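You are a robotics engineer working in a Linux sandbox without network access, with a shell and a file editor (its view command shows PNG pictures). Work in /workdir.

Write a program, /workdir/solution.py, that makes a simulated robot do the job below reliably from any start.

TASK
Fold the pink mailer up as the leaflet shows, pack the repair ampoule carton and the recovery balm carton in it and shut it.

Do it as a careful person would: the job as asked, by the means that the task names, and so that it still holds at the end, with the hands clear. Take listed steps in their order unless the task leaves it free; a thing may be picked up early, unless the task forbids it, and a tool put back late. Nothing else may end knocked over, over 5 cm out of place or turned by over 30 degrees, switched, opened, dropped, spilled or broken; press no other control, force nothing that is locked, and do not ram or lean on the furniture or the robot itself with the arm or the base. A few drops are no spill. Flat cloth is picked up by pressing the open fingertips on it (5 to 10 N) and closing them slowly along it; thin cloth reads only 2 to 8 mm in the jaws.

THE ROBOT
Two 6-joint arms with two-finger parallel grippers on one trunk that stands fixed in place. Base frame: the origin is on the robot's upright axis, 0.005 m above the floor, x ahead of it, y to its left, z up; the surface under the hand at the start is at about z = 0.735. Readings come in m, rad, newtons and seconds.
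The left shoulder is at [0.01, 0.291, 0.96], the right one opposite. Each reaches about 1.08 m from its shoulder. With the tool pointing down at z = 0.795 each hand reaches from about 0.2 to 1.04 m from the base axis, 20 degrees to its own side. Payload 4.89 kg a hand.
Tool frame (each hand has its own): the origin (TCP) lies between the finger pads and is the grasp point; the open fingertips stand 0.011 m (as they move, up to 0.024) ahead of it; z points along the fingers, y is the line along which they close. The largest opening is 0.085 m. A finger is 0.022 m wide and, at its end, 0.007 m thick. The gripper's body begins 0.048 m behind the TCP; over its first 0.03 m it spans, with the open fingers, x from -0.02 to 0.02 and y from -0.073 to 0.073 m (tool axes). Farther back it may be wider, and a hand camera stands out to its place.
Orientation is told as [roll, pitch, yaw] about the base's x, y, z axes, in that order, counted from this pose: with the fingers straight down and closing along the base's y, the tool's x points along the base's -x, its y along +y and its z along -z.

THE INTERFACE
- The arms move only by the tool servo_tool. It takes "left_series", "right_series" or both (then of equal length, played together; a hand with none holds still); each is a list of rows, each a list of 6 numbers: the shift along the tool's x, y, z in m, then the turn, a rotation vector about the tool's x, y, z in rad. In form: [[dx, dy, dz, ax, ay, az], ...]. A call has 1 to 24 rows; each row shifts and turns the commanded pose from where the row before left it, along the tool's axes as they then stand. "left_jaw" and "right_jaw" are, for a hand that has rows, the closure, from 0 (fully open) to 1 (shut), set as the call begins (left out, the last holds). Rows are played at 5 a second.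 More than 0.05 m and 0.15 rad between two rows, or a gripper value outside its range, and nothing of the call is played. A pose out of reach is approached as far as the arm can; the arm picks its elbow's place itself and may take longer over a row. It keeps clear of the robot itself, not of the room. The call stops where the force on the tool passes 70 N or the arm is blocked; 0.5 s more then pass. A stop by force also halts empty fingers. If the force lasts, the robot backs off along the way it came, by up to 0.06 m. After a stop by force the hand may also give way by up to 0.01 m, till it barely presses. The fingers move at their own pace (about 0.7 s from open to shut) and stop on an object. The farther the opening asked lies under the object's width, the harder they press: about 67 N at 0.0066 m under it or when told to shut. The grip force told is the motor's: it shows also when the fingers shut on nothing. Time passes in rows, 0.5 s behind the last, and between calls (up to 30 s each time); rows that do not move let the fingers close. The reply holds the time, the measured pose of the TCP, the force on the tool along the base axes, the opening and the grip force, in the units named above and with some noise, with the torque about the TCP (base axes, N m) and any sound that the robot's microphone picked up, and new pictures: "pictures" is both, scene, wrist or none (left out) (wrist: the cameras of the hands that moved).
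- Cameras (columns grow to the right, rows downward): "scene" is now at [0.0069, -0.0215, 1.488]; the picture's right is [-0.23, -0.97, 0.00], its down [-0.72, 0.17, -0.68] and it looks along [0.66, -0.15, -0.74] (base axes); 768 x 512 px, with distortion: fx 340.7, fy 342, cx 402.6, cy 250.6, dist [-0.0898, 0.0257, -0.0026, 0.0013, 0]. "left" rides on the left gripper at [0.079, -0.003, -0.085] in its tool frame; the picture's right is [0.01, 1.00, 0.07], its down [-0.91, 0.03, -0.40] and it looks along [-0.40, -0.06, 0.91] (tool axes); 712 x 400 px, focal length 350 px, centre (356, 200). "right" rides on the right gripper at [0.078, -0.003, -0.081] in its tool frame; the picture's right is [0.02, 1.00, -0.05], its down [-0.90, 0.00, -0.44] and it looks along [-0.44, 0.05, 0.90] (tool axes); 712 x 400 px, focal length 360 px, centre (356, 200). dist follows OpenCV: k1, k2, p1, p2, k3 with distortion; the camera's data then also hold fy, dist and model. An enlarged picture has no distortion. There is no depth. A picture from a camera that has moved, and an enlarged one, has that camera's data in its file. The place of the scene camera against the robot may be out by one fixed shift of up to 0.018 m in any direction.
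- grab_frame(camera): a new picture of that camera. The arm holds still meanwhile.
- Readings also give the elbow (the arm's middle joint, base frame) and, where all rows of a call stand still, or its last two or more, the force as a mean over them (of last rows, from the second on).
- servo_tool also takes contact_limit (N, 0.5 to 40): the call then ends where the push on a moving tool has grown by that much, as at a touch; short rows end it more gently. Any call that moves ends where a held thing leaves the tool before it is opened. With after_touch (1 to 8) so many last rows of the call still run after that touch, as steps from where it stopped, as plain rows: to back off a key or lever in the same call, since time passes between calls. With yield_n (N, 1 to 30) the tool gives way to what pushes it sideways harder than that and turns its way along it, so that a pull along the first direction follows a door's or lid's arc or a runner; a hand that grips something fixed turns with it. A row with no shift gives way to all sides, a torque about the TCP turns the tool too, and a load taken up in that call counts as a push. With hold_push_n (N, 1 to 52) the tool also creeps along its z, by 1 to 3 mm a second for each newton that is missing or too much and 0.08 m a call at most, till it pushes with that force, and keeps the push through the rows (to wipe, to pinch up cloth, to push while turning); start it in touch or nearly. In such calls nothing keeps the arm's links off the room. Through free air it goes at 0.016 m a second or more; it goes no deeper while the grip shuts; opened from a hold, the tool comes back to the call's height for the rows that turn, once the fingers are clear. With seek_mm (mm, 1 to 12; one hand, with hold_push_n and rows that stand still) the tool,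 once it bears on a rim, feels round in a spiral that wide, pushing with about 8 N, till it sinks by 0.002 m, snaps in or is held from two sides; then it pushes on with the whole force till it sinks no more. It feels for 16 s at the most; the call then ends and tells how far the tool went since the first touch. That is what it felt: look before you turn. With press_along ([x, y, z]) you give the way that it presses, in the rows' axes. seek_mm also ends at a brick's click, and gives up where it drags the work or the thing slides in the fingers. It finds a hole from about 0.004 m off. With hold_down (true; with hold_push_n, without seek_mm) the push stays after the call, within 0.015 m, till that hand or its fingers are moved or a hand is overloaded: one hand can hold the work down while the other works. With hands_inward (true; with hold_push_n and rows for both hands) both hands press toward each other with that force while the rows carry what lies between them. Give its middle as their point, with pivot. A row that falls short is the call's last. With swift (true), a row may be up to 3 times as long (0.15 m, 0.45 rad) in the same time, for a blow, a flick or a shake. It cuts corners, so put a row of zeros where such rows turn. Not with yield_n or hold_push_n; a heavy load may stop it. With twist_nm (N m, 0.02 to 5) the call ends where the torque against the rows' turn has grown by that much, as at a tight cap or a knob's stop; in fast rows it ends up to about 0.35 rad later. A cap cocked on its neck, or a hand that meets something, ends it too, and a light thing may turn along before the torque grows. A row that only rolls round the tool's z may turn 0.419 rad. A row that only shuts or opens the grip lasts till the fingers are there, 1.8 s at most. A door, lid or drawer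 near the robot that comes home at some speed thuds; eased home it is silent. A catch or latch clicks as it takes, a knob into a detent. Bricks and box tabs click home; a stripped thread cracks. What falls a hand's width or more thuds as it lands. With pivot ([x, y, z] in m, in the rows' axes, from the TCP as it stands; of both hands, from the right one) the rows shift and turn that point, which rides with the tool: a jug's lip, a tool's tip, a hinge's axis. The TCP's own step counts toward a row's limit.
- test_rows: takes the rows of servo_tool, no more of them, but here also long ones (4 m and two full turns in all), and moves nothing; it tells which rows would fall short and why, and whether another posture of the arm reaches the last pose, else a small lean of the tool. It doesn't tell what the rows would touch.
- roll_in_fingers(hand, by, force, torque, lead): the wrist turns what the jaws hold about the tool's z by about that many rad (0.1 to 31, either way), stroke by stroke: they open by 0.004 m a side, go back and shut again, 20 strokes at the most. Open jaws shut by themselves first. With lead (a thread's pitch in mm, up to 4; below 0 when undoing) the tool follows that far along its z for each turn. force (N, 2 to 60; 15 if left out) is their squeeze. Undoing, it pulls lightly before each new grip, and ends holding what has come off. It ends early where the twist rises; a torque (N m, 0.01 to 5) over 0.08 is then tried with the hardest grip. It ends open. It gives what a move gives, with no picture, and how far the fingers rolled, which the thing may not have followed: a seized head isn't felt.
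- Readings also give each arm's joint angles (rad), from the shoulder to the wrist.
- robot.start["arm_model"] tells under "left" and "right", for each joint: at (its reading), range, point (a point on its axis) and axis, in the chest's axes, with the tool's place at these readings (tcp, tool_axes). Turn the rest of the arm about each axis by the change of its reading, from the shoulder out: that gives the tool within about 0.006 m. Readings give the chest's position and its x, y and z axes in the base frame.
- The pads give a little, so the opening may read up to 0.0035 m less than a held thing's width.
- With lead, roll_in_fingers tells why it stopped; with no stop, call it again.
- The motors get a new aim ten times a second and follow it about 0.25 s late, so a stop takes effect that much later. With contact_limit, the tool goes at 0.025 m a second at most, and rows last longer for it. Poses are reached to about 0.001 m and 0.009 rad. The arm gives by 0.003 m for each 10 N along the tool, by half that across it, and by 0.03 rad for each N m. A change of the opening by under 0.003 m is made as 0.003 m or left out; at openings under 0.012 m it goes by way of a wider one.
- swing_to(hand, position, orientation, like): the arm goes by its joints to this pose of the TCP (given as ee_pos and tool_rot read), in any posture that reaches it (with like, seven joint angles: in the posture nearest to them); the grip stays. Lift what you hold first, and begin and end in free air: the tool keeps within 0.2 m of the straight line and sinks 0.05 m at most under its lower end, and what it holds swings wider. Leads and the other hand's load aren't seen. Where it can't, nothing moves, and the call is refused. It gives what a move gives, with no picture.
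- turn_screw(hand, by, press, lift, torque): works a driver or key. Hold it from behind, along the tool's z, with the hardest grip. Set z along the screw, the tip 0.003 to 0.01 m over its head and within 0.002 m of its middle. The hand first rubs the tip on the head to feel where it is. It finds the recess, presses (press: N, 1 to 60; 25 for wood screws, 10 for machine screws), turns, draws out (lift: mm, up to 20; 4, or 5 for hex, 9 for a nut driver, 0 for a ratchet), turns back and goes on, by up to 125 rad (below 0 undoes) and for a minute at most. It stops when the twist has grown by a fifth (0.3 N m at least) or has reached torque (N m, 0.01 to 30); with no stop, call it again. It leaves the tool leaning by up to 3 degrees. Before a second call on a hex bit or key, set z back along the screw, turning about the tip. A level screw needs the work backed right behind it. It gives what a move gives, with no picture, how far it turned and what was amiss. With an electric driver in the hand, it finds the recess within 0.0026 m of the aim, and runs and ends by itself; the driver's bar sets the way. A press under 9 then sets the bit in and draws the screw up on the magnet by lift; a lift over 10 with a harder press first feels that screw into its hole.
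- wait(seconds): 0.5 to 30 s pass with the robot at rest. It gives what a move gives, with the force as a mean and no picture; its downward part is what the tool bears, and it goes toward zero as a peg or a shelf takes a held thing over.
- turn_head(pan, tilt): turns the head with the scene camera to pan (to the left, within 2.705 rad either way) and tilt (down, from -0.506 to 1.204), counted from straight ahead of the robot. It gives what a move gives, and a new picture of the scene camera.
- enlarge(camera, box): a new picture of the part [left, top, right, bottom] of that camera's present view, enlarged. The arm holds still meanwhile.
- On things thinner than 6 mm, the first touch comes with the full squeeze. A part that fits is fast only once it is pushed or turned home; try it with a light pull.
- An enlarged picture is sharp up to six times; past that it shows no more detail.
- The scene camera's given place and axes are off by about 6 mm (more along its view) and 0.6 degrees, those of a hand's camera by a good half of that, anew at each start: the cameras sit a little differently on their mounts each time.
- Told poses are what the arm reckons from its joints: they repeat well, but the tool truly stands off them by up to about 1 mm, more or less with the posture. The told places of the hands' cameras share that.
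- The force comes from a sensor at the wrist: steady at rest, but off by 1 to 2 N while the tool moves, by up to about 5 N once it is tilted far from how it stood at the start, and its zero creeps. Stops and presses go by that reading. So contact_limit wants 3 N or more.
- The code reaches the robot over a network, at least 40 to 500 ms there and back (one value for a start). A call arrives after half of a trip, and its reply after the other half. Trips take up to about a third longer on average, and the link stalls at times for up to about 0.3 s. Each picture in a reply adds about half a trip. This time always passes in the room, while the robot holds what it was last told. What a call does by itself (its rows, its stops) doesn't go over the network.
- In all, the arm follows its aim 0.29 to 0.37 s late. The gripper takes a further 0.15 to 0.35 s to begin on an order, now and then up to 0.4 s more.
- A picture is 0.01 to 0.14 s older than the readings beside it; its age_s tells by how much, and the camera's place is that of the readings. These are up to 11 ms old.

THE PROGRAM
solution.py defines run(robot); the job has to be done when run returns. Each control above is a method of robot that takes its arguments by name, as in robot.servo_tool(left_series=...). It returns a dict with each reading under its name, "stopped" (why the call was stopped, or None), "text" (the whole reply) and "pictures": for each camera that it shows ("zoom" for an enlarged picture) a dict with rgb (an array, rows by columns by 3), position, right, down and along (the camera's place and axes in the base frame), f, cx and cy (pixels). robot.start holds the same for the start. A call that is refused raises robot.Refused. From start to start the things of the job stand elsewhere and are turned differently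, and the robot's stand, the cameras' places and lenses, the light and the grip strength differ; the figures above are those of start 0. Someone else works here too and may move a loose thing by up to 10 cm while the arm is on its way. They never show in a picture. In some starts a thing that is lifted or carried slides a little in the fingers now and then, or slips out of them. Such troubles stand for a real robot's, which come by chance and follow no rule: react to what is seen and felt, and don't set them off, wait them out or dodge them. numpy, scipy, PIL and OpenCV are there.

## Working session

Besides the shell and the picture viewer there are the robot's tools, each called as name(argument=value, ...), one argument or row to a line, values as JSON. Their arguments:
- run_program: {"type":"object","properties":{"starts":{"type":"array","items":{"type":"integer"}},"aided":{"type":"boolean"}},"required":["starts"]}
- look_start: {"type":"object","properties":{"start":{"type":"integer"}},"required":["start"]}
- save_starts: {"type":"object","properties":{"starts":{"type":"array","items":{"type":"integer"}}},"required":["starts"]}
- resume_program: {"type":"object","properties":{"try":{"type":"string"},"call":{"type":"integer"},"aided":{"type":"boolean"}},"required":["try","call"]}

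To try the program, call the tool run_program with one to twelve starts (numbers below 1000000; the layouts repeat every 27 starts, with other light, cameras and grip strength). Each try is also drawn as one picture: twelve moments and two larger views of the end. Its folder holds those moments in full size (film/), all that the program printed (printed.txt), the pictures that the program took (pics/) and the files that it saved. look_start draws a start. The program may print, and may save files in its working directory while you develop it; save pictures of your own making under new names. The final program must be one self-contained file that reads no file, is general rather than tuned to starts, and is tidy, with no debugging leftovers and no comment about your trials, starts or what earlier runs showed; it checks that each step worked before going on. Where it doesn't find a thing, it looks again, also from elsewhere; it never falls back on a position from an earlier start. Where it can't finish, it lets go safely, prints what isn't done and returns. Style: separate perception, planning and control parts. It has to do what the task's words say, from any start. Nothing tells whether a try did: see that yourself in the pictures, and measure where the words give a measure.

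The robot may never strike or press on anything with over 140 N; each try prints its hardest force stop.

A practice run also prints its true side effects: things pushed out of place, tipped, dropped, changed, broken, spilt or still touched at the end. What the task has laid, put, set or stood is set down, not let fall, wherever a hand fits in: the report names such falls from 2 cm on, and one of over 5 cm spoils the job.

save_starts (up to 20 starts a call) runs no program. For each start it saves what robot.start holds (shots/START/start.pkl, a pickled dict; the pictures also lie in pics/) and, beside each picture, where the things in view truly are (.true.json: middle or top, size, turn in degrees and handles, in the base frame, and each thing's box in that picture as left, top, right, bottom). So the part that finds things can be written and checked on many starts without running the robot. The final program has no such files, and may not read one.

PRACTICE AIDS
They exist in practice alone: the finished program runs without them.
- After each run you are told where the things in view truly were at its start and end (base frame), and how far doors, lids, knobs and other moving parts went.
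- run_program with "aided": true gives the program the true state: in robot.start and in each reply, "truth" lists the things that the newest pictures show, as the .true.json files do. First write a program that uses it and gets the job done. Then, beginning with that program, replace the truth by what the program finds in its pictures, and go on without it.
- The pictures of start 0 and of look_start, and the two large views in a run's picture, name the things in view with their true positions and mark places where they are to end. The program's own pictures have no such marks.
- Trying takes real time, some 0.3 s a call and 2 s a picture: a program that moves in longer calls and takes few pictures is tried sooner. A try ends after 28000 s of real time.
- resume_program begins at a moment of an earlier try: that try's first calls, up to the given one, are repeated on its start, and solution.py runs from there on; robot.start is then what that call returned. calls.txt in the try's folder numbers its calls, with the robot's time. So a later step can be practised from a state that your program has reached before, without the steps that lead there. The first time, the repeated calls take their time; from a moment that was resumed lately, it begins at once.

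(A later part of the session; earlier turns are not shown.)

```bash
cd /workdir/dev; cat src/b_perception.py
```

```text
# ============================================================================
# Perception
# ============================================================================

class View:
    """A picture with its camera, in mm."""

    def __init__(self, picture, camera):
        self.camera = camera
        self.rgb = np.asarray(picture["rgb"], np.float32)
        self.told = shift(*1000 * np.array(picture["position"]))
        axes = np.column_stack([picture[axis] for axis in ("right", "down", "along")])
        self.told[:3, :3] = Rotation.from_matrix(axes).as_matrix()
        self.pose = self.told
        self.focal = np.array([picture["f"], picture.get("fy", picture["f"])])
        self.centre = np.array([picture["cx"], picture["cy"]]) - 0.5
        self.lens = picture.get("dist", (0, 0, 0, 0, 0))

    def mount(self, error):
        """Correct the told pose by a shift and a turn in the camera's own axes."""
        self.pose = self.told @ shift(*error[:3]) @ turn(error[3:], 1)
        return self

    def project(self, points):
        local = apply(inverse(self.pose), points)
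        x, y = np.moveaxis(local[..., :2] / np.maximum(local[..., 2:], 1), -1, 0)
        k1, k2, p1, p2, k3 = self.lens
        r2 = x * x + y * y
        gain = 1 + k1 * r2 + k2 * r2 ** 2 + k3 * r2 ** 3
        bent = (x * gain + 2 * p1 * x * y + p2 * (r2 + 2 * x * x),
                y * gain + p1 * (r2 + 2 * y * y) + 2 * p2 * x * y)
        return np.stack(bent, -1) * self.focal + self.centre

    def sample(self, points):
        """The colours at a grid of points; black outside the picture."""
        return cv2.remap(self.rgb, self.project(points).astype(np.float32), None, cv2.INTER_LINEAR)


def grid(frame, half_u, half_v, step):
    """Points on a frame's ground plane, in rows along u."""
    u, v = np.meshgrid(np.arange(-half_u, half_u + 1, step), np.arange(-half_v, half_v + 1, step))
    return apply(frame, np.dstack([u, v, 0 * u]))


def table_white(view, frame):
    """The colour of the bare table round a frame, which shows the light's cast."""
    colours = view.sample(grid(frame @ shift(y=120), 450, 240, 10)).reshape(-1, 3)
    colours = colours[colours.min(1) > 70]
    if len(colours) < 20:
        return np.full(3, 200.0)
    ratio = colours[:, 0] / colours[:, 1]
    return np.median(colours[ratio < np.percentile(ratio, 20) + 0.06], axis=0)


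def pinkness(view, frame):
    """Per pixel: about 0 on anything grey, 1 or more on the mailer."""
    white = table_white(view, frame)
    return (view.rgb[..., 0] - view.rgb[..., 1] * white[0] / white[1]) / 45


def fill(polygons, shape):
    mask = np.zeros(shape, np.uint8)
    for polygon in polygons:
        cv2.fillPoly(mask, [np.round(np.clip(polygon, -9999, 9999) * 16).astype(np.int32)], 1, shift=4)
    return mask


def pick(image, pixels):
    return cv2.remap(image, np.float32(pixels), None, cv2.INTER_LINEAR, borderMode=cv2.BORDER_REPLICATE)


def eye_in(view, frame):
    return apply(inverse(frame), view.pose[:3, 3])


class Overlay:
    """Compares the mailer's outline with the pink in a view, both thrown onto the table."""

    STEP = 4.0

    def __init__(self, view, frame, half=560):
        self.view, self.frame, self.half = view, frame, half
        points = grid(frame, half, half, self.STEP)
        pink = np.float32(np.clip(pinkness(view, frame), 0, 1))
        hidden = view.sample(points).max(-1) < 45
        self.votes = np.float32(np.where(hidden, 0, 2 * pick(pink, view.project(points)) - 1))
        # A cut edge in front of other panels shows as a thin line without pink.
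        self.scale = view.focal[0] / np.linalg.norm(eye_in(view, frame))
        seams = cv2.morphologyEx(pink, cv2.MORPH_BLACKHAT, np.ones((2 * int(3 * self.scale) + 1,) * 2))
        self.seams = np.maximum(seams - 0.15, 0)

    def shape(self, frame, folds):
        eye = eye_in(self.view, self.frame)
        outlines = [apply(inverse(self.frame) @ frame, face) for face in faces(folds, eye_in(self.view, frame))]
        thrown = [eye[:2] + (face - eye)[:, :2] * eye[2] / np.maximum(eye[2] - face[:, 2:], 20)
                  for face in outlines]
        return fill([(face + self.half) / self.STEP for face in thrown], self.votes.shape)

    def best_frame(self, frame, folds, yaws):
        found = []
        for yaw in yaws:
            shape = self.shape(frame @ turn(Z, yaw), folds)
            left, top, width, height = cv2.boundingRect(shape)
            stamp = np.float32(shape[top:top + height, left:left + width])
            _, score, _, place = cv2.minMaxLoc(cv2.matchTemplate(self.votes, stamp, cv2.TM_CCORR))
            way = self.frame[:3, :2] @ (np.subtract(place, (left, top)) * self.STEP)
            found.append((score - 0.5 * abs(yaw), shift(*way) @ frame @ turn(Z, yaw)))
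        return max(found, key=lambda item: item[0])[1]

    def best_fold(self, frame, folds, name):
        def score(angle):
            tried = {**folds, name: angle}
            edges = [np.int32(16 * self.view.project(apply(frame, face))) for face in faces(tried)]
            lines = cv2.polylines(np.zeros_like(self.seams), edges, True, 1, int(3 * self.scale + 1), shift=4)
            return ((self.shape(frame, tried) * self.votes).sum() + 0.5 * (lines * self.seams).sum() / self.scale ** 2
                    - 0.3 * abs(angle - folds.get(name, 0)))

        return max(range(-9, 91 if name == "lid" else 121, 3), key=score)

    def agreement(self, frame, folds):
        """The share of the outline's inside that is pink, of what can be seen of it."""
        votes = self.votes[self.shape(frame, folds) > 0]
        return (votes > 0).sum() / max((votes != 0).sum(), len(votes) / 2)


def edge_weights(spacing=5.0):
    """Matrices that make points along all panel edges, and their directions, from the corners."""
    corners = np.eye(sum(len(panel.outline) for panel in PANELS.values()))
    points, directions, first = [], [], 0
    for panel in PANELS.values():
        count = len(panel.outline)
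        for here, there in zip(range(count), np.roll(range(count), -1)):
            length = np.linalg.norm(panel.outline[there] - panel.outline[here])
            along = (corners[first + there] - corners[first + here]) / length
            for distance in np.arange(3, length - 2, spacing):
                points.append(corners[first + here] + distance * along)
                directions.append(along)
        first += count
    return np.array(points), np.array(directions)


EDGE_POINTS, EDGE_DIRECTIONS = edge_weights()


def corners_in(view, frame, folds):
    return apply(frame, np.vstack(faces(folds, eye_in(view, frame))))


def edge_marks(view, pink, frame, folds, reach):
    """Pair points of the expected outline with the nearest end of the pink, within reach mm."""
    scale = view.focal[0] / np.linalg.norm(eye_in(view, frame))
    corners = corners_in(view, frame, folds)
    pixels = view.project(EDGE_POINTS @ corners)
    normals = (view.project((EDGE_POINTS + EDGE_DIRECTIONS) @ corners) - pixels) @ [[0, 1], [-1, 0]]
    normals /= np.linalg.norm(normals, axis=1, keepdims=True) + 1e-9
    shape = fill([view.project(apply(frame, face)) for face in faces(folds, eye_in(view, frame))], pink.shape)
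    aside = normals * max(4 * scale, 2)
    behind, ahead = pick(np.float32(shape), [pixels - aside, pixels + aside]).round()
    normals *= (behind - ahead)[:, None]
    offsets = np.linspace(-1.5, 1.5, 61) * max(reach * scale, 4)
    profiles = pick(np.clip(pink, 0, 1 if reach > 4 else 3), pixels[:, None] + offsets[:, None] * normals[:, None])
    drops = -ndimage.gaussian_filter1d(profiles, 4, order=1)[:, 10:-10] * 10
    peak = drops.argmax(1)
    good = (drops.max(1) > 0.25) & (peak > 0) & (peak < 40)
    found = pixels + offsets[10 + peak, None] * normals
    return EDGE_POINTS[good], found[good], normals[good] / scale


MOUNT_SPREAD = {"scene": [10.0] * 3 + [0.6] * 3, "left": [3.0] * 3 + [0.35] * 3, "right": [3.0] * 3 + [0.35] * 3}

Fit = namedtuple("Fit", "frame folds mounts misfit")


def fit_outline(views, frame, folds, loose=(), calibrate=False):
    """Settle the mailer's place and its loose creases, or the cameras' mounts, on the seen edges."""
    cameras = sorted({view.camera for view in views}) if calibrate else []
    spread = np.concatenate([[50, 50, 20] + [3] * len(loose), *(MOUNT_SPREAD[name] for name in cameras)])
    pinks = [np.float32(pinkness(view, frame)) for view in views]

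    def unpack(guess):
        guess = guess * spread
        mounts = dict(zip(cameras, guess[3 + len(loose):].reshape(-1, 6)))
        for view in views if calibrate else ():
            view.mount(mounts[view.camera])
        bent = {name: folds.get(name, 0) + more for name, more in zip(loose, guess[3:])}
        return frame @ shift(*guess[:2]) @ turn(Z, guess[2]), {**folds, **bent}, mounts

    def gaps(guess):
        place, angles, _ = unpack(guess)
        return np.concatenate([((view.project(weights @ corners_in(view, place, angles)) - found) * normals).sum(1)
                               for view, (weights, found, normals) in zip(views, marks)])

    def residuals(guess):
        gap = gaps(guess)
        return np.r_[gap / np.hypot(1, 3 * gap / reach), guess]

    guess = np.zeros(len(spread))
    for reach in (24, 16, 10, 6, 4) if calibrate else (12, 7, 4):
        place, angles, _ = unpack(guess)
        marks = [edge_marks(view, pink, place, angles, reach) for view, pink in zip(views, pinks)]
        guess = least_squares(residuals, guess, max_nfev=15, ftol=1e-4).x
    left = np.abs(gaps(guess))
    return Fit(*unpack(guess), np.median(left) if len(left) > 30 * len(views) else np.inf)


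def find_blank(view):
    """The rough place of the flat blank anywhere in front of the robot, or None."""
    ahead = shift(750, 0, 738) @ turn(Z, -90)
    overlay = Overlay(view, ahead, half=720)
    frame = overlay.best_frame(ahead, {}, range(-90, 91, 3))
    return frame if overlay.agreement(frame, {}) > 0.8 else None


def find_mailer(view, frame, folds, creases):
    """The fit of the partly folded mailer near its last place, with these creases sought anew; or None."""
    overlay, folds = Overlay(view, frame), dict(folds)
    for yaws in (range(-40, 41, 4), range(-4, 5, 2)):
        frame = overlay.best_frame(frame, folds, yaws)
        for name in creases:
            folds[name] = overlay.best_fold(frame, folds, name)
    springy = [name for name in ("left outer", "right outer", "back") if 15 < folds.get(name, 0) < 80]
    if folds.get("back", 0) > 15:
        springy += ["lid", "tuck", "left wing", "right wing"]
    fit = fit_outline([view], frame, folds, sorted({*creases, *springy}))
    return fit if fit.misfit < 1.5 and overlay.agreement(fit.frame, fit.folds) > 0.6 else None


def find_table_edge(views, frame):
    """The frame on the table's front edge nearest to frame, its v into the table; or None."""
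    depth, found = 280, []
    for yaw in np.arange(-125, -55, 0.5):
        across = shift(*frame[:3, 3]) @ turn(Z, yaw) @ shift(y=-depth / 2)
        points = grid(across, 300, depth / 2, 1)[:, ::10]
        light = np.hstack([view.sample(points).mean(-1) for view in views])
        rises = np.clip(light[2:] - light[:-2], 0, 60) * (np.roll(light, 4, axis=0)[1:-1] > 0)
        strength = rises.mean(1)
        found.append((strength.max(), across @ shift(y=strength.argmax() + 1 - depth / 2)))
    strength, edge = max(found, key=lambda item: item[0])
    return edge if strength > 8 else None


def purple(red, green, blue):
    return np.minimum(red, blue) - green - 1.5 * np.maximum(red - blue, 0)


def light_green(red, green, blue):
    return green - np.maximum(red, blue)


CARTONS = {"repair ampoule carton": purple, "recovery balm carton": light_green}
CARTON_HEIGHT = 19.0

Carton = namedtuple("Carton", "frame width length")


def find_carton(view, frame, colour, half=(700, 450)):
    """The largest patch of a carton's colour round a frame, as a box with its length along v; or None."""
    step = 0.5 if max(half) < 200 else 2.0
    points = grid(frame @ shift(z=CARTON_HEIGHT), *half, step)
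    tint = colour(*np.moveaxis(view.sample(points) / table_white(view, frame), -1, 0))
    tint = cv2.GaussianBlur(tint, (0, 0), 1 / step)
    broad = cv2.blur(np.clip(tint, -0.05, 0.2), (int(30 / step),) * 2)
    if broad.max() < 0.03:
        return None
    mask = np.uint8(tint > 0.55 * broad.max())
    mask = cv2.morphologyEx(mask, cv2.MORPH_OPEN, np.ones((int(3 / step),) * 2))
    bridge = cv2.getStructuringElement(cv2.MORPH_ELLIPSE, (int(16 / step) + 1,) * 2)
    labels = ndimage.label(cv2.dilate(mask, bridge))[0]
    patch = points[(labels == labels.flat[broad.argmax()]) & (mask > 0)]
    if len(patch) * step ** 2 < 500:
        return None
    _, sides, yaw = cv2.minAreaRect(np.float32(patch[:, :2]))
    yaw = wrap(yaw + 90 * (sides[0] > sides[1]) + 90, 180) - 90
    below = shift(*view.pose[:2, 3], frame[2, 3]) @ turn(Z, yaw)
    local = apply(inverse(below), patch)[:, :2]
    low, high = local.min(0), local.max(0)
    # A side that faces the camera is seen down to its foot on the table.
    foot = 1 / (1 - CARTON_HEIGHT / eye_in(view, frame)[2])
    low, high = np.where(low > 0, low * foot, low), np.where(high < 0, high * foot, high)
    width, length = high - low
    if not (14 < width < 62 and 70 < length < 120):
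        return None
    return Carton(below @ shift(*(low + high) / 2), width, length)


def shows_inside(view, frame, colour):
    """Whether a carton's colour is seen on the box's floor."""
    points = grid(frame @ shift(z=CARTON_HEIGHT), 80, 50, 2)
    tint = colour(*np.moveaxis(view.sample(points) / table_white(view, frame), -1, 0))
    return (cv2.blur(tint, (3, 3)) > 0.03).sum() > 100


class Eyes:
    """Takes pictures and applies what is known of the cameras' mounts."""

    def __init__(self, robot):
        self.robot = robot
        self.mounts = {name: np.zeros(6) for name in MOUNT_SPREAD}
        self.scene = View(robot.start["pictures"]["scene"], "scene")

    def grab(self, camera):
        picture = self.robot.grab_frame(camera=camera)["pictures"][camera]
        return View(picture, camera).mount(self.mounts[camera])

    def turn_head(self, pan, tilt):
        self.scene = View(self.robot.turn_head(pan=pan, tilt=tilt)["pictures"]["scene"], "scene")

    def zoom(self, points):
        """An enlarged picture of the scene camera that takes in these points."""
        pixels = self.scene.mount(self.mounts["scene"]).project(points)
        whole = np.array(self.scene.rgb.shape[1::-1])
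        half = whole / 2 * np.clip(((np.ptp(pixels, axis=0) + 24) / whole).max(), 1 / 6, 0.9)
        middle = np.clip((pixels.min(0) + pixels.max(0)) / 2, half, whole - half)
        box = [int(edge) for edge in (*middle - half, *middle + half)]
        picture = self.robot.enlarge(camera="scene", box=box)["pictures"]["zoom"]
        return View(picture, "scene").mount(self.mounts["scene"])
```

```bash
cd /workdir/dev; cat src/c_planning.py src/d_control.py
```

```text
# ============================================================================
# Planning
# ============================================================================
# Poses of the tool in the mailer's frame, written for the right hand and mirrored for the left.

OPEN, SHUT = 85.0, 0.0
ORIGIN, TIP, HEEL, TOE = (0, 0, 0), (0, 0, 24), (-11, 0, 24), (11, 0, 24)
PAD = 6.5


def finger_reach(opening):
    """How far the fingertips stand ahead of the tool's origin."""
    return np.sqrt(57.49 ** 2 - (opening / 2 - 5.7) ** 2) - 33.1


def tool(out=0.0, front=0.0, spin=90.0):
    """An attitude: pointing down, with the camera spun from the robot's side (0) to the other
    hand's (90), then leaning out to the hand's own side and to the front."""
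    down = np.eye(4)
    down[:3, :3] = np.column_stack([-V, -U, -Z])
    return turn(U, front) @ turn(V, out) @ turn(Z, -spin) @ down


def put(point, attitude, tip):
    """The pose with that attitude whose own point tip lies at point."""
    return shift(*point) @ attitude @ shift(*-np.asarray(tip, float))


def touch(point, normal, attitude):
    """The pose in which the shut fingertips touch a surface at that point."""
    facing = attitude[:3, :3].T @ normal
    half = np.array([TOE[0], PAD])
    contact = -half * np.clip(facing[:2] / 0.3, -1, 1)
    overlap = half @ np.abs(facing[:2]) + contact @ facing[:2]
    return put(point + overlap * normal, attitude, (*contact, TIP[2]))


def for_hand(side, pose):
    return np.diag([side, 1, 1, 1]) @ pose @ np.diag([1, side, 1, 1])


def arc(pose_at, *angles, step=7.0):
    """The poses along a fold that runs through these angles."""
    return [pose_at(angle) for start, end in zip(angles, angles[1:]) for angle in sweep(start, end, step)]


SHOULDER = np.array([60.0, -420.0, 960.0])
HAND_LENGTH, WRIST_OFFSET, WRIST_LINK, LONGEST_STRETCH = 242.0, 134.0, 100.0, 805.0


def stretch(side, pose):
    """How far a pose in the base frame takes the forearm's end from the shoulder."""
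    wrist = pose[:3, 3] - HAND_LENGTH * pose[:3, 2] - SHOULDER * (1, side, 1)
    azimuth = heading(wrist) - side * np.degrees(np.arcsin(min(1, WRIST_OFFSET / np.hypot(*wrist[:2]))))
    plane = np.array([(cos(azimuth), sin(azimuth), 0), Z])
    ahead, up = plane @ pose[:3, 2]
    return np.linalg.norm(plane @ wrist - WRIST_LINK * np.array([-up, ahead]) / np.hypot(ahead, up))


def within_reach(side, pose, spare=0.0):
    """The pose, leaned about the fingertips towards the robot as far as the arm needs it."""
    axis = np.cross(pose[:3, 2], (1, 0, 0))
    for lean in range(40):
        leaned = turn(axis / np.linalg.norm(axis), lean, apply(pose, TIP)) @ pose
        if stretch(side, leaned) + spare < LONGEST_STRETCH:
            break
    return leaned


PARKED = put((300, -60, 180), tool(15, spin=0), TIP)
OVERVIEW = put((150, -60, 310), tool(15, spin=0), TIP)
SIDE_VIEW = put((210, 60, 270), tool(45), TIP)
LOOKOUTS = (PARKED, shift(20, 110, 60) @ PARKED, OVERVIEW, shift(120, 0, 80) @ PARKED)


# --- Sliding the blank until its front wall overhangs the table

EDGE_DISTANCE = 70.0


def on_side_flap(height):
    return put((125, 0, height), tool(20), HEEL)


def work_place(edge, obstacles):
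    """The place on the table's edge, and a later turn, that leave room for the hands and suit both arms."""
    def cost(choice):
        place = choice[0] @ turn(Z, choice[1])
        spots = [apply(inverse(place), obstacle) for obstacle in obstacles]
        crowding = [np.interp(v, (70, 150, 300), (345, 270, 220)) - abs(u) for u, v, _ in spots]
        straining = [stretch(side, place @ for_hand(side, farthest)) - LONGEST_STRETCH for side in SIDES]
        return np.sum(np.square([*np.maximum(crowding + straining, 0), 0.08 * place[1, 3], 0.5 * choice[1]]))

    farthest = shift(70, 20) @ behind_wing(-25)
    places = [edge @ shift(along, EDGE_DISTANCE) for along in range(-150, 151, 10)]
    return min(((place, yaw) for place in places for yaw in range(-15, 16, 3)), key=cost)


# --- Back wall

FROM_FRONT = turn(Z, 15) @ tool(front=60, spin=0)


def on_overhang(height):
    return put((30, -104, height), FROM_FRONT, TOE)


def on_floor(height):
    return put((-10, -20, height), FROM_FRONT, TOE)


def behind_back(angle, u, v):
    clearance = (0, 13 * sin(angle), max(0, -11 * cos(angle)))
    return put(apply(turn(U, angle, (0, HALF_DEPTH, SKIN)), (u, v, 0)) + clearance, tool(64), TOE)


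def under_tuck(angle):
    """Beyond the wing the blank rests on the fingertip alone, too flat to slide off the table."""
    return behind_back(angle, 60, 246)


def under_lid(angle):
    return behind_back(angle, 68, np.interp(angle, (65, 100), (182, 165)))


# --- Front wall, by which the mailer is also held

WALL_GAP = 30.0


def on_floor_from_side(height):
    return put((30, -10, height), tool(30, spin=0), (0, -PAD, TIP[2]))


def under_front_wall(angle):
    point = apply(turn(U, -angle, (0, -HALF_DEPTH, SKIN)), (30, -104, 0))
    return put(point, turn(Z, 30) @ tool(front=45, spin=0), HEEL)


def on_front_wall(angle=90.0, radius=59.0):
    upright = put((45, -HALF_DEPTH, SKIN + radius), tool(50), ORIGIN)
    return turn(U, 90 - angle, (0, -HALF_DEPTH, SKIN)) @ upright


# --- Ears

FRONT, BACK = -1, 1
EARS_GAP = 26.0


def behind_ear(end, wall, angle, radius=38.0):
    """The hand swerves as the ear nears its wall, so that the knuckles clear that wall."""
    outside = 11 * cos(angle) - radius * sin(angle)
    height = max(24, (23 + outside * cos(wall)) / sin(wall))
    upright = (EAR_CREASE + radius * cos(angle) + SKIN * sin(angle), end * (HALF_DEPTH + outside), height)
    point = apply(turn(U, end * (wall - 90), (0, end * HALF_DEPTH, SKIN)), upright)
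    return put(point, turn(Z, -end * np.interp(angle, (70, 150), (0, 27))) @ tool(45), TOE)


def on_ears(back_ear, back_wall, radius=61.0):
    """One fingertip on each ear of a side; the back one draws its ear and the back wall upright."""
    angle = back_wall - np.interp(back_wall, (70, 90), (53, 56.5))
    point = (np.interp(back_wall, (70, 78, 90), (EAR_CREASE + 30 * cos(back_ear), 87, 85)),
             HALF_DEPTH - radius * sin(angle), SKIN + radius * cos(angle))
    return put(point, tool(15), (0, EARS_GAP / 2 + PAD, finger_reach(EARS_GAP)))


# --- Side walls

LOWER_PAD, UPPER_NAIL = (0, -OPEN / 2, finger_reach(OPEN)), (0, PAD, TIP[2])


def scoop(u, height, blade=LOWER_PAD):
    """A fingertip as a shovel: the lower one of the open hand, or the upper one of the shut hand."""
    return put((u, 0, height), tool(45, spin=0), blade)


def under_side_flap(angle, radius=112.0, blade=LOWER_PAD):
    return scoop(HALF_WIDTH + radius * cos(angle) + SKIN * sin(angle), SKIN + radius * sin(angle), blade)


ROLL_GAP = 48.0
PINCHES = ((29, 24, 0), (26, 15, 0), (20, 15, 1), (14, 20, 2), (14, 24, -1), (7, 24, -1))


def over_wall_top(angle):
    """The inner finger pushes nearly end on, as an open finger curls under a load on its back."""
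    radius = np.interp(angle, (0, 60, 110), (47, 42, 34))
    point = (HALF_WIDTH - 7 * sin(angle / 2) - radius * sin(angle) + 8.5 * cos(angle), 0,
             RIM + 7 * cos(angle / 2) + radius * cos(angle) + 8.5 * sin(angle))
    return put(point, tool(np.clip(85 - angle, 0, 50), spin=0), (0, ROLL_GAP / 2 + 5, finger_reach(ROLL_GAP) - 5))


def astride_side_wall(gap, height, lean):
    """The outer finger lies against the outer wall while the inner one closes in."""
    return put((HALF_WIDTH + 2, 0, height), tool(lean, spin=0), (0, -gap / 2, finger_reach(gap)))


def on_wall_top(height):
    return put((84, 0, height), tool(spin=0), TIP)


# --- Cartons (in the carton's frame, the same for both hands)

CARTON_VIEW = put((0, 30, 110), tool(spin=0), TIP)


def carton_grip(carton):
    return put((0, -14, 5), tool(spin=0), (0, 0, finger_reach(carton.width)))


def berth(side, carton, push, height):
    """A carton's place against the back wall, rolled so that the knuckles clear the side wall."""
    place = shift(side * 35, HALF_DEPTH - SKIN - carton.length / 2 + push, height)
    return place @ turn(V, -side * 13, (-side * carton.width / 2, 0, 0))


# --- Lid

WING_GAP, WING_PINCH = 70.0, 10.0


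def behind_wing(angle):
    point = (WING_CREASE + 40 * cos(angle) + 6 * sin(angle), HALF_DEPTH - 40 * sin(angle) + 6 * cos(angle), RIM + 50)
    return put(point, tool(65), (0, -WING_GAP / 2 - 3, finger_reach(WING_GAP) - 4))


def astride_lid(gap):
    return put((48, HALF_DEPTH + SKIN, RIM + 50), tool(65), (0, gap / 2, finger_reach(gap) - 4))


def along_lid(lean):
    return np.array([0, -sin(lean), cos(lean)])


def off_lid(lean):
    return np.array([0, cos(lean), sin(lean)])


def lid_point(lid, radius):
    return (0, HALF_DEPTH, RIM) + radius * along_lid(lid)


def on_tuck(lid, tuck, attitude=None):
    lean = lid + tuck
    if attitude is None:
        attitude = tool(np.interp(lean, (110, 160), (42, 30)), np.clip(lean - 125, -15, 20), spin=0)
    return touch(lid_point(lid, LID) + 45 * along_lid(lean) + SKIN * off_lid(lean), off_lid(lean), attitude)


def behind_lid(lid):
    attitude = tool(40, np.clip(lid - 45, -25, 10), spin=0)
    return touch(lid_point(lid, 30) + SKIN * off_lid(lid), off_lid(lid), attitude)


def on_lid(lid):
    return touch(lid_point(lid, 92) + (25, 0, SKIN), Z, tool(30, 20, spin=0))


# ============================================================================
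# Control
# ============================================================================

TOOL_AT_ZERO = np.diag([-1.0, 1.0, -1.0])
MAX_ROWS = 24


class Arms:
    """Moves both hands through poses in the base frame and keeps the newest readings."""

    def __init__(self, robot):
        self.robot = robot
        self.reading = robot.start
        self.aim = {side: self.pose(side) for side in SIDES}
        self.clicks = 0

    def pose(self, side):
        pose = shift(*1000 * np.array(self.reading[HAND[side] + "_ee_pos"]))
        told = Rotation.from_euler("xyz", self.reading[HAND[side] + "_tool_rot"])
        pose[:3, :3] = told.as_matrix() @ TOOL_AT_ZERO
        return pose

    def force(self, side):
        return np.array(self.reading[HAND[side] + "_force"])

    def opening(self, side):
        return 1000 * self.reading[HAND[side] + "_width"]

    def squeeze(self, side):
        return self.reading[HAND[side] + "_grasp_force"]

    def move(self, paths, jaws=None, step=45.0, rest=0, carrying=False, **options):
        """Play one pose or a list of poses per hand, at most step mm a row; jaws are openings in mm.

        Returns False if a touch that was asked for ended the move.
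        """
        jaws = jaws or {}
        tracks = self._interpolate({**{side: self.aim[side] for side in jaws}, **paths}, step, rest)
        while len(next(iter(tracks.values()))) > 1:
            order = {HAND[side] + "_series": self._rows(track[:MAX_ROWS + 1]) for side, track in tracks.items()}
            order.update({HAND[side] + "_jaw": float(1 - gap / OPEN) for side, gap in jaws.items()})
            self.reading = self.robot.servo_tool(**order, **options)
            stop, text = self.reading["stopped"], self.reading["text"]
            self.clicks += "".join(re.findall("heard:.*", text)).count("click")
            if stop:
                row = int(re.search(r"row (\d+)", stop + " row 1").group(1))
                ahead = {**self.aim, **{side: track[min(row, len(track) - 1):] for side, track in tracks.items()}}
                self.aim = {side: self.pose(side) for side in SIDES}
                if "contact_limit" in options and "changed" in stop:
                    return False
                if carrying or "left the tool" not in stop:
                    raise Failure("a move " + stop)
                # Card that springs away from the pads also counts as having left the tool.
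                tracks = self._interpolate(ahead, step, rest)
                continue
            for side, track in tracks.items():
                tracks[side] = track = track[min(MAX_ROWS, len(track) - 1):]
                self.aim[side] = self.pose(side) if HAND[side] + " hand out of reach" in text else track[0]
            for side, track in tracks.items():
                if np.linalg.norm(track[0][:3, 3] - self.aim[side][:3, 3]) > 30:
                    raise Failure(f"the {HAND[side]} hand cannot reach its place")
                track[0] = self.aim[side]
        return True

    def _interpolate(self, paths, step, rest):
        paths = {side: [within_reach(side, pose) for pose in np.reshape(path, (-1, 4, 4))]
                 for side, path in paths.items()}
        tracks = {side: [self.aim[side]] for side in paths}
        for index in range(max(map(len, paths.values()))):
            legs, count = {}, 1
            for side, path in paths.items():
                leg = inverse(tracks[side][-1]) @ path[min(index, len(path) - 1)]
                spin = Rotation.from_matrix(leg[:3, :3]).as_rotvec(degrees=True)
                legs[side] = tracks[side][-1], leg[:3, 3], spin
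                size = max(np.linalg.norm(leg[:3, 3]) / step, np.linalg.norm(spin) / 8)
                count = max(count, int(np.ceil(size - 1e-6)))
            for side, (start, way, spin) in legs.items():
                tracks[side] += [start @ shift(*way * part) @ turn(spin, part)
                                 for part in np.arange(1, count + 1) / count]
        return {side: track + track[-1:] * rest for side, track in tracks.items()}

    @staticmethod
    def _rows(track):
        legs = [inverse(before) @ after for before, after in zip(track, track[1:])]
        return [np.r_[leg[:3, 3] / 1000, Rotation.from_matrix(leg[:3, :3]).as_rotvec()].round(7).tolist()
                for leg in legs]

    def set_jaws(self, jaws, rest=0):
        self.move({}, jaws, rest=rest)

    def lift(self, sides, height, **options):
        return self.move({side: shift(z=height) @ self.aim[side] for side in sides}, **options)

    def press_down(self, sides, force):
        """From 4 mm above a surface, press on it with that force and with none along it."""
        self.lift(sides, 0, rest=2)
        zero = {side: self.force(side) for side in sides}
        self.lift(sides, -6.5, step=2.5, rest=2)
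        for _ in range(5):
            goals = {}
            for side in sides:
                felt = self.force(side) - zero[side]
                if abs(felt[2] - force) > 0.15 * force or np.hypot(*felt[:2]) > 1.5:
                    along = felt[:2] * force / max(felt[2], force / 4)
                    goals[side] = shift(*0.25 * along, 0.4 * (felt[2] - force)) @ self.aim[side]
            if not goals:
                return
            self.move(goals, step=3, rest=2)
```

```bash
cd /workdir/dev; cat src/e_job.py
```

```text
SIDE_WALL = ("outer", "top", "inner")


class Job:
    """The leaflet's steps. Each checks its result and raises Failure if it has to be done again."""

    def __init__(self, robot):
        self.arms = Arms(robot)
        self.eyes = Eyes(robot)
        self.frame = None       # of the mailer
        self.edge = None        # of the table
        self.swivel = 0         # by which the mailer is to be turned once it is held
        self.folds = {}         # the creases' angles, as last seen or as expected
        self.holder = None      # the hand that has the front wall
        self.way_back = {}      # for a hand with a carton, the path that puts it back
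        self.berths = {}        # the side of the box in which each packed carton lies

    def steps(self):
        yield "find the mailer", self.survey
        yield "raise the back wall", self.raise_back_wall
        yield "raise the front wall", self.raise_front_wall
        for side in (RIGHT, LEFT):
            yield f"fold in the {HAND[side]} ears", partial(self.fold_ears, side)
        for side in SIDES:
            yield f"raise the {HAND[side]} outer wall", partial(self.raise_outer_wall, side)
        for side in SIDES:
            yield f"lock the {HAND[side]} inner wall", partial(self.lock_inner_wall, side)
        for name in CARTONS:
            yield f"pack the {name}", partial(self.pack, name)
        yield "fold the lid's wings and tuck flap", self.fold_lid_flaps
        yield "shut the lid", self.shut_lid

    # --- Moves and looks that all steps share

    def go(self, paths, jaws=None, **options):
        placed = {side: self.frame @ for_hand(side, np.array(path)) for side, path in paths.items()}
        return self.arms.move(placed, jaws, **options)

    def park(self, *sides):
        paths = {}
        for side in sides or SIDES:
            raised = for_hand(side, inverse(self.frame) @ self.arms.aim[side])
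            raised[2, 3] = max(raised[2, 3], 140)
            paths[side] = [raised, PARKED]
        self.go(paths)

    def look(self, *creases):
        """Find the mailer again, and how far these creases are folded."""
        for margin in (50, 200):
            corners = apply(self.frame, np.vstack(faces(self.folds)))
            view = self.eyes.zoom(np.vstack([corners + margin * way for way in (U, -U, V, -V)]))
            fit = find_mailer(view, self.frame, self.folds, creases)
            if fit:
                self.frame, self.folds = fit.frame, fit.folds
                return
        raise Failure("the mailer is not to be seen as expected")

    def expect(self, crease, least):
        if self.folds.get(crease, 0) < least:
            raise Failure(f"the {crease} crease stands at {self.folds.get(crease, 0):.0f} degrees")

    def hold(self, side):
        """Have this hand hold the front wall upright, taking it over from the other if need be."""
        if self.holder == side and self.arms.opening(side) > 1.5:
            return
        if self.holder and self.arms.opening(self.holder) < 1.5:
            raise Failure("the front wall slipped from the fingers")
        angle = 90 if self.holder else self.folds.get("front", 0)
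        near = on_front_wall(angle, 100)
        self.go({side: [shift(z=np.interp(angle, (0, 90), (90, 40))) @ near, near]}, {side: WALL_GAP})
        self.go({side: on_front_wall(angle)}, step=15)
        self.arms.set_jaws({side: SHUT})
        if not 1.5 < self.arms.opening(side) < 6:
            raise Failure("the fingers missed the front wall")
        self.let_go()
        self.holder = side
        if angle < 89:
            self.go({side: arc(on_front_wall, angle, 90)})
        self.folds["front"] = 90

    def let_go(self):
        side, self.holder = self.holder, None
        if side:
            self.arms.set_jaws({side: WALL_GAP})
            self.park(side)

    def carry(self, frame):
        """Slide the held mailer to another place."""
        self.arms.move({self.holder: frame @ inverse(self.frame) @ self.arms.aim[self.holder]}, step=10)
        self.frame = frame

    def withdraw(self):
        """Put back what is carried, let go of the mailer and take the hands away."""
        way_back, self.way_back, self.holder = self.way_back, {}, None
        for side, path in way_back.items():
            if self.arms.squeeze(side) > 5:
                self.arms.move({side: path[:-1]}, step=25)
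                self.arms.move({side: path[-1]}, step=5, contact_limit=4)
        self.arms.set_jaws({side: min(OPEN, self.arms.opening(side) + 16) for side in SIDES})
        if self.frame is not None:
            self.park()

    # --- Finding things

    def survey(self):
        """Find the blank, feel the table's height, and line up all three cameras on the blank."""
        for pan in (None, 0.0, 0.5, -0.5):
            if pan is not None:
                self.eyes.turn_head(pan, 0.8)
            self.frame = find_blank(self.eyes.grab("scene"))
            if self.frame is not None:
                break
        else:
            raise Failure("no pink blank is in sight")

        self.go(both([on_side_flap(120), on_side_flap(30)]), both(SHUT))
        for side in SIDES:
            if self.go({side: on_side_flap(-30)}, step=5, contact_limit=4):
                raise Failure("the table was not felt under the blank")
        self.frame[2, 3] = np.mean([apply(self.arms.pose(side), HEEL)[2] for side in SIDES]) - 2 * SKIN - 0.5
        self.arms.lift(SIDES, 80)

        views, facing = [], shift(*self.frame[:3, 3]) @ turn(Z, -90)
        for pose in (OVERVIEW, SIDE_VIEW, PARKED):
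            self.arms.move({side: facing @ for_hand(side, pose) for side in SIDES}, both(OPEN))
            if pose is not PARKED:
                views += [self.eyes.grab(camera) for camera in HAND.values()]
        views.append(self.eyes.zoom(apply(self.frame, np.vstack(faces({})))))
        fit = fit_outline(views, self.frame, {}, calibrate=True)
        if fit.misfit > 0.8:
            raise Failure("the cameras disagree about the blank")
        self.frame, self.eyes.mounts = fit.frame, fit.mounts
        self.edge = find_table_edge(views[2:4], self.frame)
        if self.edge is None:
            raise Failure("the table's front edge is not in sight")

    def spot_carton(self, name, views):
        """The carton as the nearest of these cameras sees it, or None."""
        sights = [(view, find_carton(view, self.frame @ shift(y=100), CARTONS[name])) for view in views]
        sights = [(np.linalg.norm(eye_in(view, carton.frame)), carton) for view, carton in sights if carton]
        return min(sights, key=lambda sight: sight[0])[1] if sights else None

    def hand_views(self):
        return [self.eyes.grab(camera) for camera in HAND.values()]

    # --- Walls

    def slide_to_edge(self):
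        views = self.hand_views()
        cartons = [self.spot_carton(name, views) for name in CARTONS]
        goal, self.swivel = work_place(self.edge, [carton.frame[:3, 3] for carton in cartons if carton])
        for _ in range(4):
            way = inverse(self.frame) @ goal
            (along, across), yaw = way[:2, 3], heading(way[:, 0])
            if abs(along) < 15 and abs(across) < 4 and abs(yaw) < 1.5:
                return
            self.go(both([on_side_flap(80), on_side_flap(20), on_side_flap(7)]), both(SHUT))
            self.arms.press_down(SIDES, 8)
            lag = 1 + 4 / np.linalg.norm([along, across, 2 * yaw])
            drags = [self.frame @ shift(part * along, part * across) @ turn(Z, part * yaw) @ inverse(self.frame)
                     for part in sweep(0, lag, 0.15)]
            self.arms.move({side: np.array(drags) @ self.arms.aim[side] for side in SIDES}, step=10)
            self.arms.lift(SIDES, 30, step=15)
            self.frame = goal
            self.park()
            self.look()
        raise Failure("the blank does not stay at the table's edge")

    def raise_back_wall(self):
        """Tip the blank over the table's edge, reach under its lid and fold it up from there."""
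        if self.folds.get("back", 0) < 45:
            self.slide_to_edge()
            lifter = self.nearer_hand()
            presser = -lifter
            beside = shift(55) @ under_tuck(7)
            self.go({presser: [on_overhang(110), on_overhang(30)],
                     lifter: [shift(z=90) @ beside, shift(z=30) @ beside]}, both(SHUT))
            self.go({presser: [on_overhang(6), on_overhang(-10)], lifter: beside}, step=5)
            self.go({lifter: under_tuck(7)}, step=14)
            self.go({presser: on_overhang(5)}, step=3)
            self.go({presser: [on_overhang(30), on_floor(30)]})
            self.go({presser: on_floor(7)}, step=8)
            self.arms.press_down([presser], 22)
            self.frame = self.frame @ shift(y=-3)
            self.go({lifter: [*arc(under_tuck, 7, 85, 8), under_lid(11), *arc(under_lid, 11, *[136, 62] * 3)]})
            self.go({lifter: [shift(80, 20) @ under_lid(62), shift(180, 0, 30) @ under_lid(62)],
                     presser: [on_floor(15), shift(0, -30) @ on_floor(40)]})
            self.folds.update({"back": 66, HAND[lifter] + " wing": 20})
            self.park()
            self.look("back", HAND[lifter] + " wing")
        self.expect("back", 45)

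    def nearer_hand(self):
        return min(SIDES, key=lambda side: stretch(side, self.frame @ for_hand(side, under_tuck(7))))

    def raise_front_wall(self):
        """Push the overhanging wall up from below, then take hold of it and fold it past upright."""
        presser = self.nearer_hand()
        lifter, below = -presser, under_front_wall(-24)
        if self.folds.get("front", 0) < 35:
            self.go({presser: [shift(100, 0, 0) @ on_floor_from_side(110), on_floor_from_side(30)]}, {presser: SHUT})
            self.go({presser: on_floor_from_side(7)}, step=8)
            self.arms.press_down([presser], 25)
            self.go({lifter: [shift(0, -28, 100) @ below, shift(0, -28) @ below, below]}, {lifter: SHUT})
            self.go({lifter: [*arc(under_front_wall, -24, 105, 40), shift(0, -50, 10) @ under_front_wall(40)]})
            self.go({presser: [on_floor_from_side(30), shift(100) @ on_floor_from_side(110)]})
            self.folds["front"] = 50
            self.park()
            self.look("front")
            self.expect("front", 35)
        self.hold(lifter)
        self.go({lifter: arc(on_front_wall, 90, 120, 90)})
        self.carry(self.frame @ shift(y=12) @ turn(Z, self.swivel))
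        self.swivel = 0
        self.look("front")
        self.expect("front", 70)

    def fold_ears(self, side):
        self.hold(-side)
        for ear in (partial(behind_ear, BACK, self.folds["back"]), partial(behind_ear, FRONT, 90)):
            self.go({side: [shift(40, 0, 70) @ ear(-25, 75), shift(z=35) @ ear(-25, 75), ear(-35)]}, {side: SHUT})
            self.go({side: [*arc(ear, -35, *[164, 165, 75] * 3, step=13), shift(70, 0, 15) @ ear(75)]})
        ears = [f"{HAND[side]} {end} ear" for end in ("front", "back")]
        self.folds.update(dict.fromkeys(ears, 82))
        self.park(side)
        self.look("back", *ears)
        for name in ears:
            self.expect(name, 40)

    def raise_outer_wall(self, side):
        """Tilt the mailer until the side flap leaves the table, shovel under it and lift it."""
        holder, name = -side, HAND[side] + " outer"
        self.hold(holder)
        held = for_hand(holder, inverse(self.frame) @ self.arms.aim[holder])
        foot, tilt = (92, 8.5) if self.folds.get(HAND[holder] + " outer", 0) > 20 else (222, 6)

        def tilted(angle):
            return turn(V, angle, (foot, 0, 0)) @ held

        def leaning(angle):
            return turn(U, angle, (0, -HALF_DEPTH, SKIN)) @ held

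        self.go({side: [scoop(250, 110), scoop(245, 40)]}, {side: OPEN})
        self.go({holder: arc(tilted, 0, tilt, step=1.5), side: scoop(235, 10)})
        self.go({side: scoop(203, 10)}, step=12)
        self.go({holder: arc(tilted, tilt, 0, step=1.5) + arc(leaning, 0, 25)})
        self.go({side: arc(under_side_flap, 5, 100)})
        self.go({side: [*arc(under_side_flap, 100, 30, step=10), shift(110) @ under_side_flap(30)]})
        self.go({holder: arc(leaning, 25, 0)})
        self.folds[name] = 40
        self.park(side)
        self.look(name, "back")
        self.expect(name, 12)

    def lock_inner_wall(self, side):
        """Roll the inner wall over the ears and press its tabs into the floor's slots."""
        other = -side
        ears = partial(on_ears, self.folds[HAND[other] + " back ear"])
        if self.folds.get(HAND[other] + " outer", 0) > 75:
            self.hold(other)
        else:
            self.hold(side)
            back = np.clip(self.folds["back"], 35, 80)
            self.go({other: [ears(back, 150), ears(back, 74)]}, {other: EARS_GAP})
            self.go({other: [ears(back), *arc(ears, back, 90), shift(z=-3) @ ears(90)]}, step=3)
            self.let_go()

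        lifting = partial(under_side_flap, radius=107, blade=UPPER_NAIL)
        self.go({side: [shift(45, 0, 100) @ lifting(7), shift(40) @ lifting(7), lifting(7), *arc(lifting, 7, 85, 62)]},
                {side: SHUT})
        self.arms.set_jaws({side: ROLL_GAP})
        self.go({side: [*arc(over_wall_top, -10, 110, step=10), shift(10) @ astride_side_wall(ROLL_GAP, 26, 0)]}, step=7)
        self.arms.clicks = 0
        for gap, height, lean in PINCHES:
            self.go({side: astride_side_wall(gap, height, lean)}, {side: gap}, step=2, rest=1)
        for _ in range(6):
            if self.arms.clicks >= 2 or self.arms.force(side)[2] > 48:
                break
            self.arms.lift([side], -6, step=2, rest=1)
        self.go({side: astride_side_wall(gap, 16, 0)}, step=6)
        self.arms.set_jaws({side: 26})
        self.go({side: on_wall_top(85)})
        if self.arms.clicks:
            self.arms.set_jaws({side: SHUT})
            self.go({side: [on_wall_top(height) for height in (68, 58, 57, 75)]}, step=5)
        if not self.holder:
            self.go({other: shift(0, -10, 60) @ ears(90)}, step=10)
        self.let_go()
        self.folds.update({f"{HAND[side]} {name}": 90 if self.arms.clicks else 50 for name in SIDE_WALL})
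        if self.arms.clicks:
            self.folds.update({name: 89 for name in ("front", "back", HAND[side] + " front ear", HAND[side] + " back ear")})
        self.park()
        self.look(HAND[side] + " outer")
        self.expect(HAND[side] + " outer", 75)

    # --- Cartons

    def seek_carton(self, name):
        for lookout in LOOKOUTS:
            self.go(both(lookout), both(OPEN))
            carton = self.spot_carton(name, self.hand_views())
            if carton:
                return carton
        raise Failure(f"the {name} is not in sight")

    def is_packed(self, name):
        view = self.eyes.zoom(apply(self.frame, np.vstack(faces(self.folds))))
        return shows_inside(view, self.frame, CARTONS[name])

    def pick_up(self, name):
        carton = self.seek_carton(name)
        side = RIGHT if apply(inverse(self.frame), carton.frame[:3, 3])[0] > 0 else LEFT
        self.park(-side)
        for _ in range(3):
            self.arms.move({side: carton.frame @ CARTON_VIEW})
            before, carton = carton, find_carton(self.eyes.grab(HAND[side]), carton.frame, CARTONS[name], (170, 170))
            if not carton:
                raise Failure(f"the {name} is no longer where it was")
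            if np.linalg.norm(carton.frame[:3, 3] - before.frame[:3, 3]) < 10:
                break
        grip = carton.frame @ carton_grip(carton)
        self.arms.move({side: shift(z=24) @ grip}, {side: carton.width + 24}, step=30)
        if not self.arms.move({side: grip}, step=5, contact_limit=6):
            raise Failure(f"the fingers did not get round the {name}")
        for gap in carton.width - np.arange(0, 15, 3.2):
            self.arms.set_jaws({side: gap}, rest=3)
            if self.arms.squeeze(side) > 18 and self.arms.opening(side) > gap + 2:
                return side, carton
        raise Failure(f"the fingers closed beside the {name}")

    def pack(self, name):
        """Lay the carton in crosswise, lining the box up by a light push on its lid."""
        if name in self.berths and self.is_packed(name):
            return
        hand, carton = self.pick_up(name)
        taken = [side for other, side in self.berths.items() if other != name]
        side = self.berths[name] = -taken[0] if taken else hand
        grip = carton_grip(carton)

        def over_berth(push, height):
            return self.frame @ berth(side, carton, push, height) @ grip

        beside = [self.frame @ shift(hand * 230, -25, height) @ grip for height in (12, 85)]
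        route = [carton.frame @ grip, shift(z=12) @ carton.frame @ grip, *beside, over_berth(-25, 85), over_berth(-8, 74)]
        self.way_back = {hand: route[::-1]}
        self.arms.move({hand: route}, step=30, carrying=True)
        self.arms.move({hand: [over_berth(4, 72), over_berth(2.5, 72)]}, step=5, carrying=True)
        self.arms.move({hand: over_berth(2.5, 1)}, step=5, carrying=True, contact_limit=4)
        if self.arms.pose(hand)[2, 3] > over_berth(0, 18)[2, 3]:
            raise Failure(f"the {name} did not go down to the box's floor")
        self.way_back = {}
        self.arms.set_jaws({hand: self.arms.opening(hand) + 6})
        self.arms.move({hand: [over_berth(2.5, 25), over_berth(0, 80)]}, step=20)
        self.park()
        self.look()
        if not self.is_packed(name):
            raise Failure(f"the {name} is not to be seen in the box")

    # --- Lid

    def pinch_wing(self, side):
        """Fold the wing flat onto the lid twice, so that it springs back no farther than square."""
        start = behind_wing(-25)
        self.go({side: [shift(90, -40, 30) @ start, shift(70) @ start, start]}, {side: WING_GAP})
        for angle in (-25, 60):
            if angle > 0:
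                self.release_wing(side)
            self.go({side: arc(behind_wing, angle, 140, step=12)})
            self.go({side: astride_lid(30)}, {side: 30}, step=8)
            self.go({side: astride_lid(WING_PINCH)}, {side: WING_PINCH}, step=5, rest=3)

    def release_wing(self, side):
        self.arms.set_jaws({side: WING_GAP})
        self.go({side: arc(behind_wing, 135, 60, step=13)})

    def fold_lid_flaps(self):
        clear = shift(90, 0, 30) @ behind_wing(60)
        creasing = partial(on_tuck, 0, attitude=tool(55, spin=0))
        self.hold(LEFT)
        self.pinch_wing(RIGHT)
        self.let_go()
        self.go({LEFT: [shift(150, -20) @ creasing(-25), shift(110) @ creasing(-25), creasing(-25)]}, {LEFT: SHUT})
        self.go({LEFT: [*arc(creasing, -25, 121, 122, 40, step=12), shift(200, 0, 10) @ creasing(40)]})
        self.pinch_wing(LEFT)
        for side in SIDES:
            self.release_wing(side)
            self.go({side: clear})
        self.folds.update({"left wing": 95, "right wing": 95, "tuck": 60})
        self.park()
        self.look("left wing", "right wing", "tuck")
        self.expect("left wing", 65)
        self.expect("right wing", 65)
        self.expect("tuck", 35)

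    def shut_lid(self):
        """One finger backs the lid while the other leads the tuck flap in behind the front wall."""
        lid = np.clip(self.folds.get("lid", 0), 0, 48)
        backer = self.nearer_hand()
        leader = -backer
        tucked = partial(on_tuck, tuck=120)
        self.go({backer: [shift(190, 20, 60) @ behind_lid(lid), shift(120, 30, 20) @ behind_lid(lid),
                         shift(0, 20, 10) @ behind_lid(lid)],
                 leader: [shift(130, 0, 25) @ on_tuck(lid, 40), shift(z=15) @ on_tuck(lid, 40)]}, both(SHUT))
        self.go({backer: behind_lid(lid), leader: on_tuck(lid, 40)}, step=8)
        self.go({leader: arc(partial(on_tuck, lid), 40, 120)})
        self.go({leader: arc(tucked, lid, 63, step=4), backer: arc(behind_lid, lid, 63, step=4)})
        self.arms.lift([backer], -6, step=3)
        self.go({leader: shift(0, -25, 3) @ tucked(63)}, step=4)
        self.go({leader: [shift(0, -25, 75) @ tucked(63), on_lid(50), *arc(on_lid, 50, 95, step=3)]}, rest=1)
        self.folds.update({"lid": 90, "tuck": 90})
        self.park()
        self.look("lid")
        self.expect("lid", 85)


def run(robot):
    job = Job(robot)
    steps = list(job.steps())
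    for index, (name, step) in enumerate(steps):
        for attempt in range(4):
            try:
                if attempt and index:
                    job.look("front", "lid")
                step()
                break
            except (Failure, robot.Refused) as trouble:
                print(f"Trouble trying to {name}: {trouble}")
                with suppress(Failure, robot.Refused):
                    job.withdraw()
        else:
            print("Not done: " + "; ".join(name for name, _ in steps[index:]))
            return
    print("The mailer is folded, packed and shut.")
```

```bash
cd /workdir/dev; cat lg.sh sm.sh mk.sh; ls /workdir; ls /workdir/*/ | head -80
```

```text
#!/bin/bash
# lg.sh run_startS from [to]
d=/workdir/runs/$1; [ -d $d ] || d=$(ls -d $d* | head -1)
awk -v a=${2:-0} -v b=${3:-9999} '$1>=a && $1<=b' $d/log.txt | grep -v -E "press_down:(2|4) " | cut -c1-150
#!/bin/bash
for r in /workdir/runs/$1*; do echo == $r; grep -E "LOOK|TROUB|!" $r/log.txt | grep -v -E "survey:13|pack:.*changed" | cut -c1-150; done
#!/bin/bash
# mk.sh [max troubles] [try call] : logging build;  mk.sh final : clean build
cd /workdir/dev
if [ "$1" = final ]; then cat src/*.py > ../solution.py
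else { cat src/*.py dv2.py; echo "MAX_TROUBLES = ${1:-1}"; echo "RESUME = ('$2', ${3:-0})"; cat tape.py; } > ../solution.py; fi
python3 -m py_compile ../solution.py
__pycache__
dev
pics
runs
shots
solution.py
start0
/workdir/__pycache__/:
solution.cpython-313.pyc

/workdir/dev/:
ct.py
dry.py
dry2.py
dv.py
dv2.py
e1.py
e2.py
e3.py
e4.py
e5.py
e6.py
edges.pkl
f1.py
f2.py
f3.py
ik.py
ld.py
lg.sh
lib.py
lk.py
mk.sh
mont.py
old
r.py
rect.py
rp.py
s1.py
sm.sh
src
tape.py
top.py
tp.py

/workdir/pics/:
leaf.png
m.png
n.png
starts.png

/workdir/runs/:
002_start0
003_start0
004_start0
005_start0
006_start0
007_start0
008_start0
009_start0
010_start0
011_start0
012_start0
013_start0
014_start0
015_start0
016_start0
017_start0
018_start0
019_start0
020_start0
021_start0
022_start0
023_start0
024_start0
025_start0
026_start0
027_start0
028_start0
029_start0
030_start1
030_start11
030_start6
031_start0
032_start0
033_start0
034_start0
```

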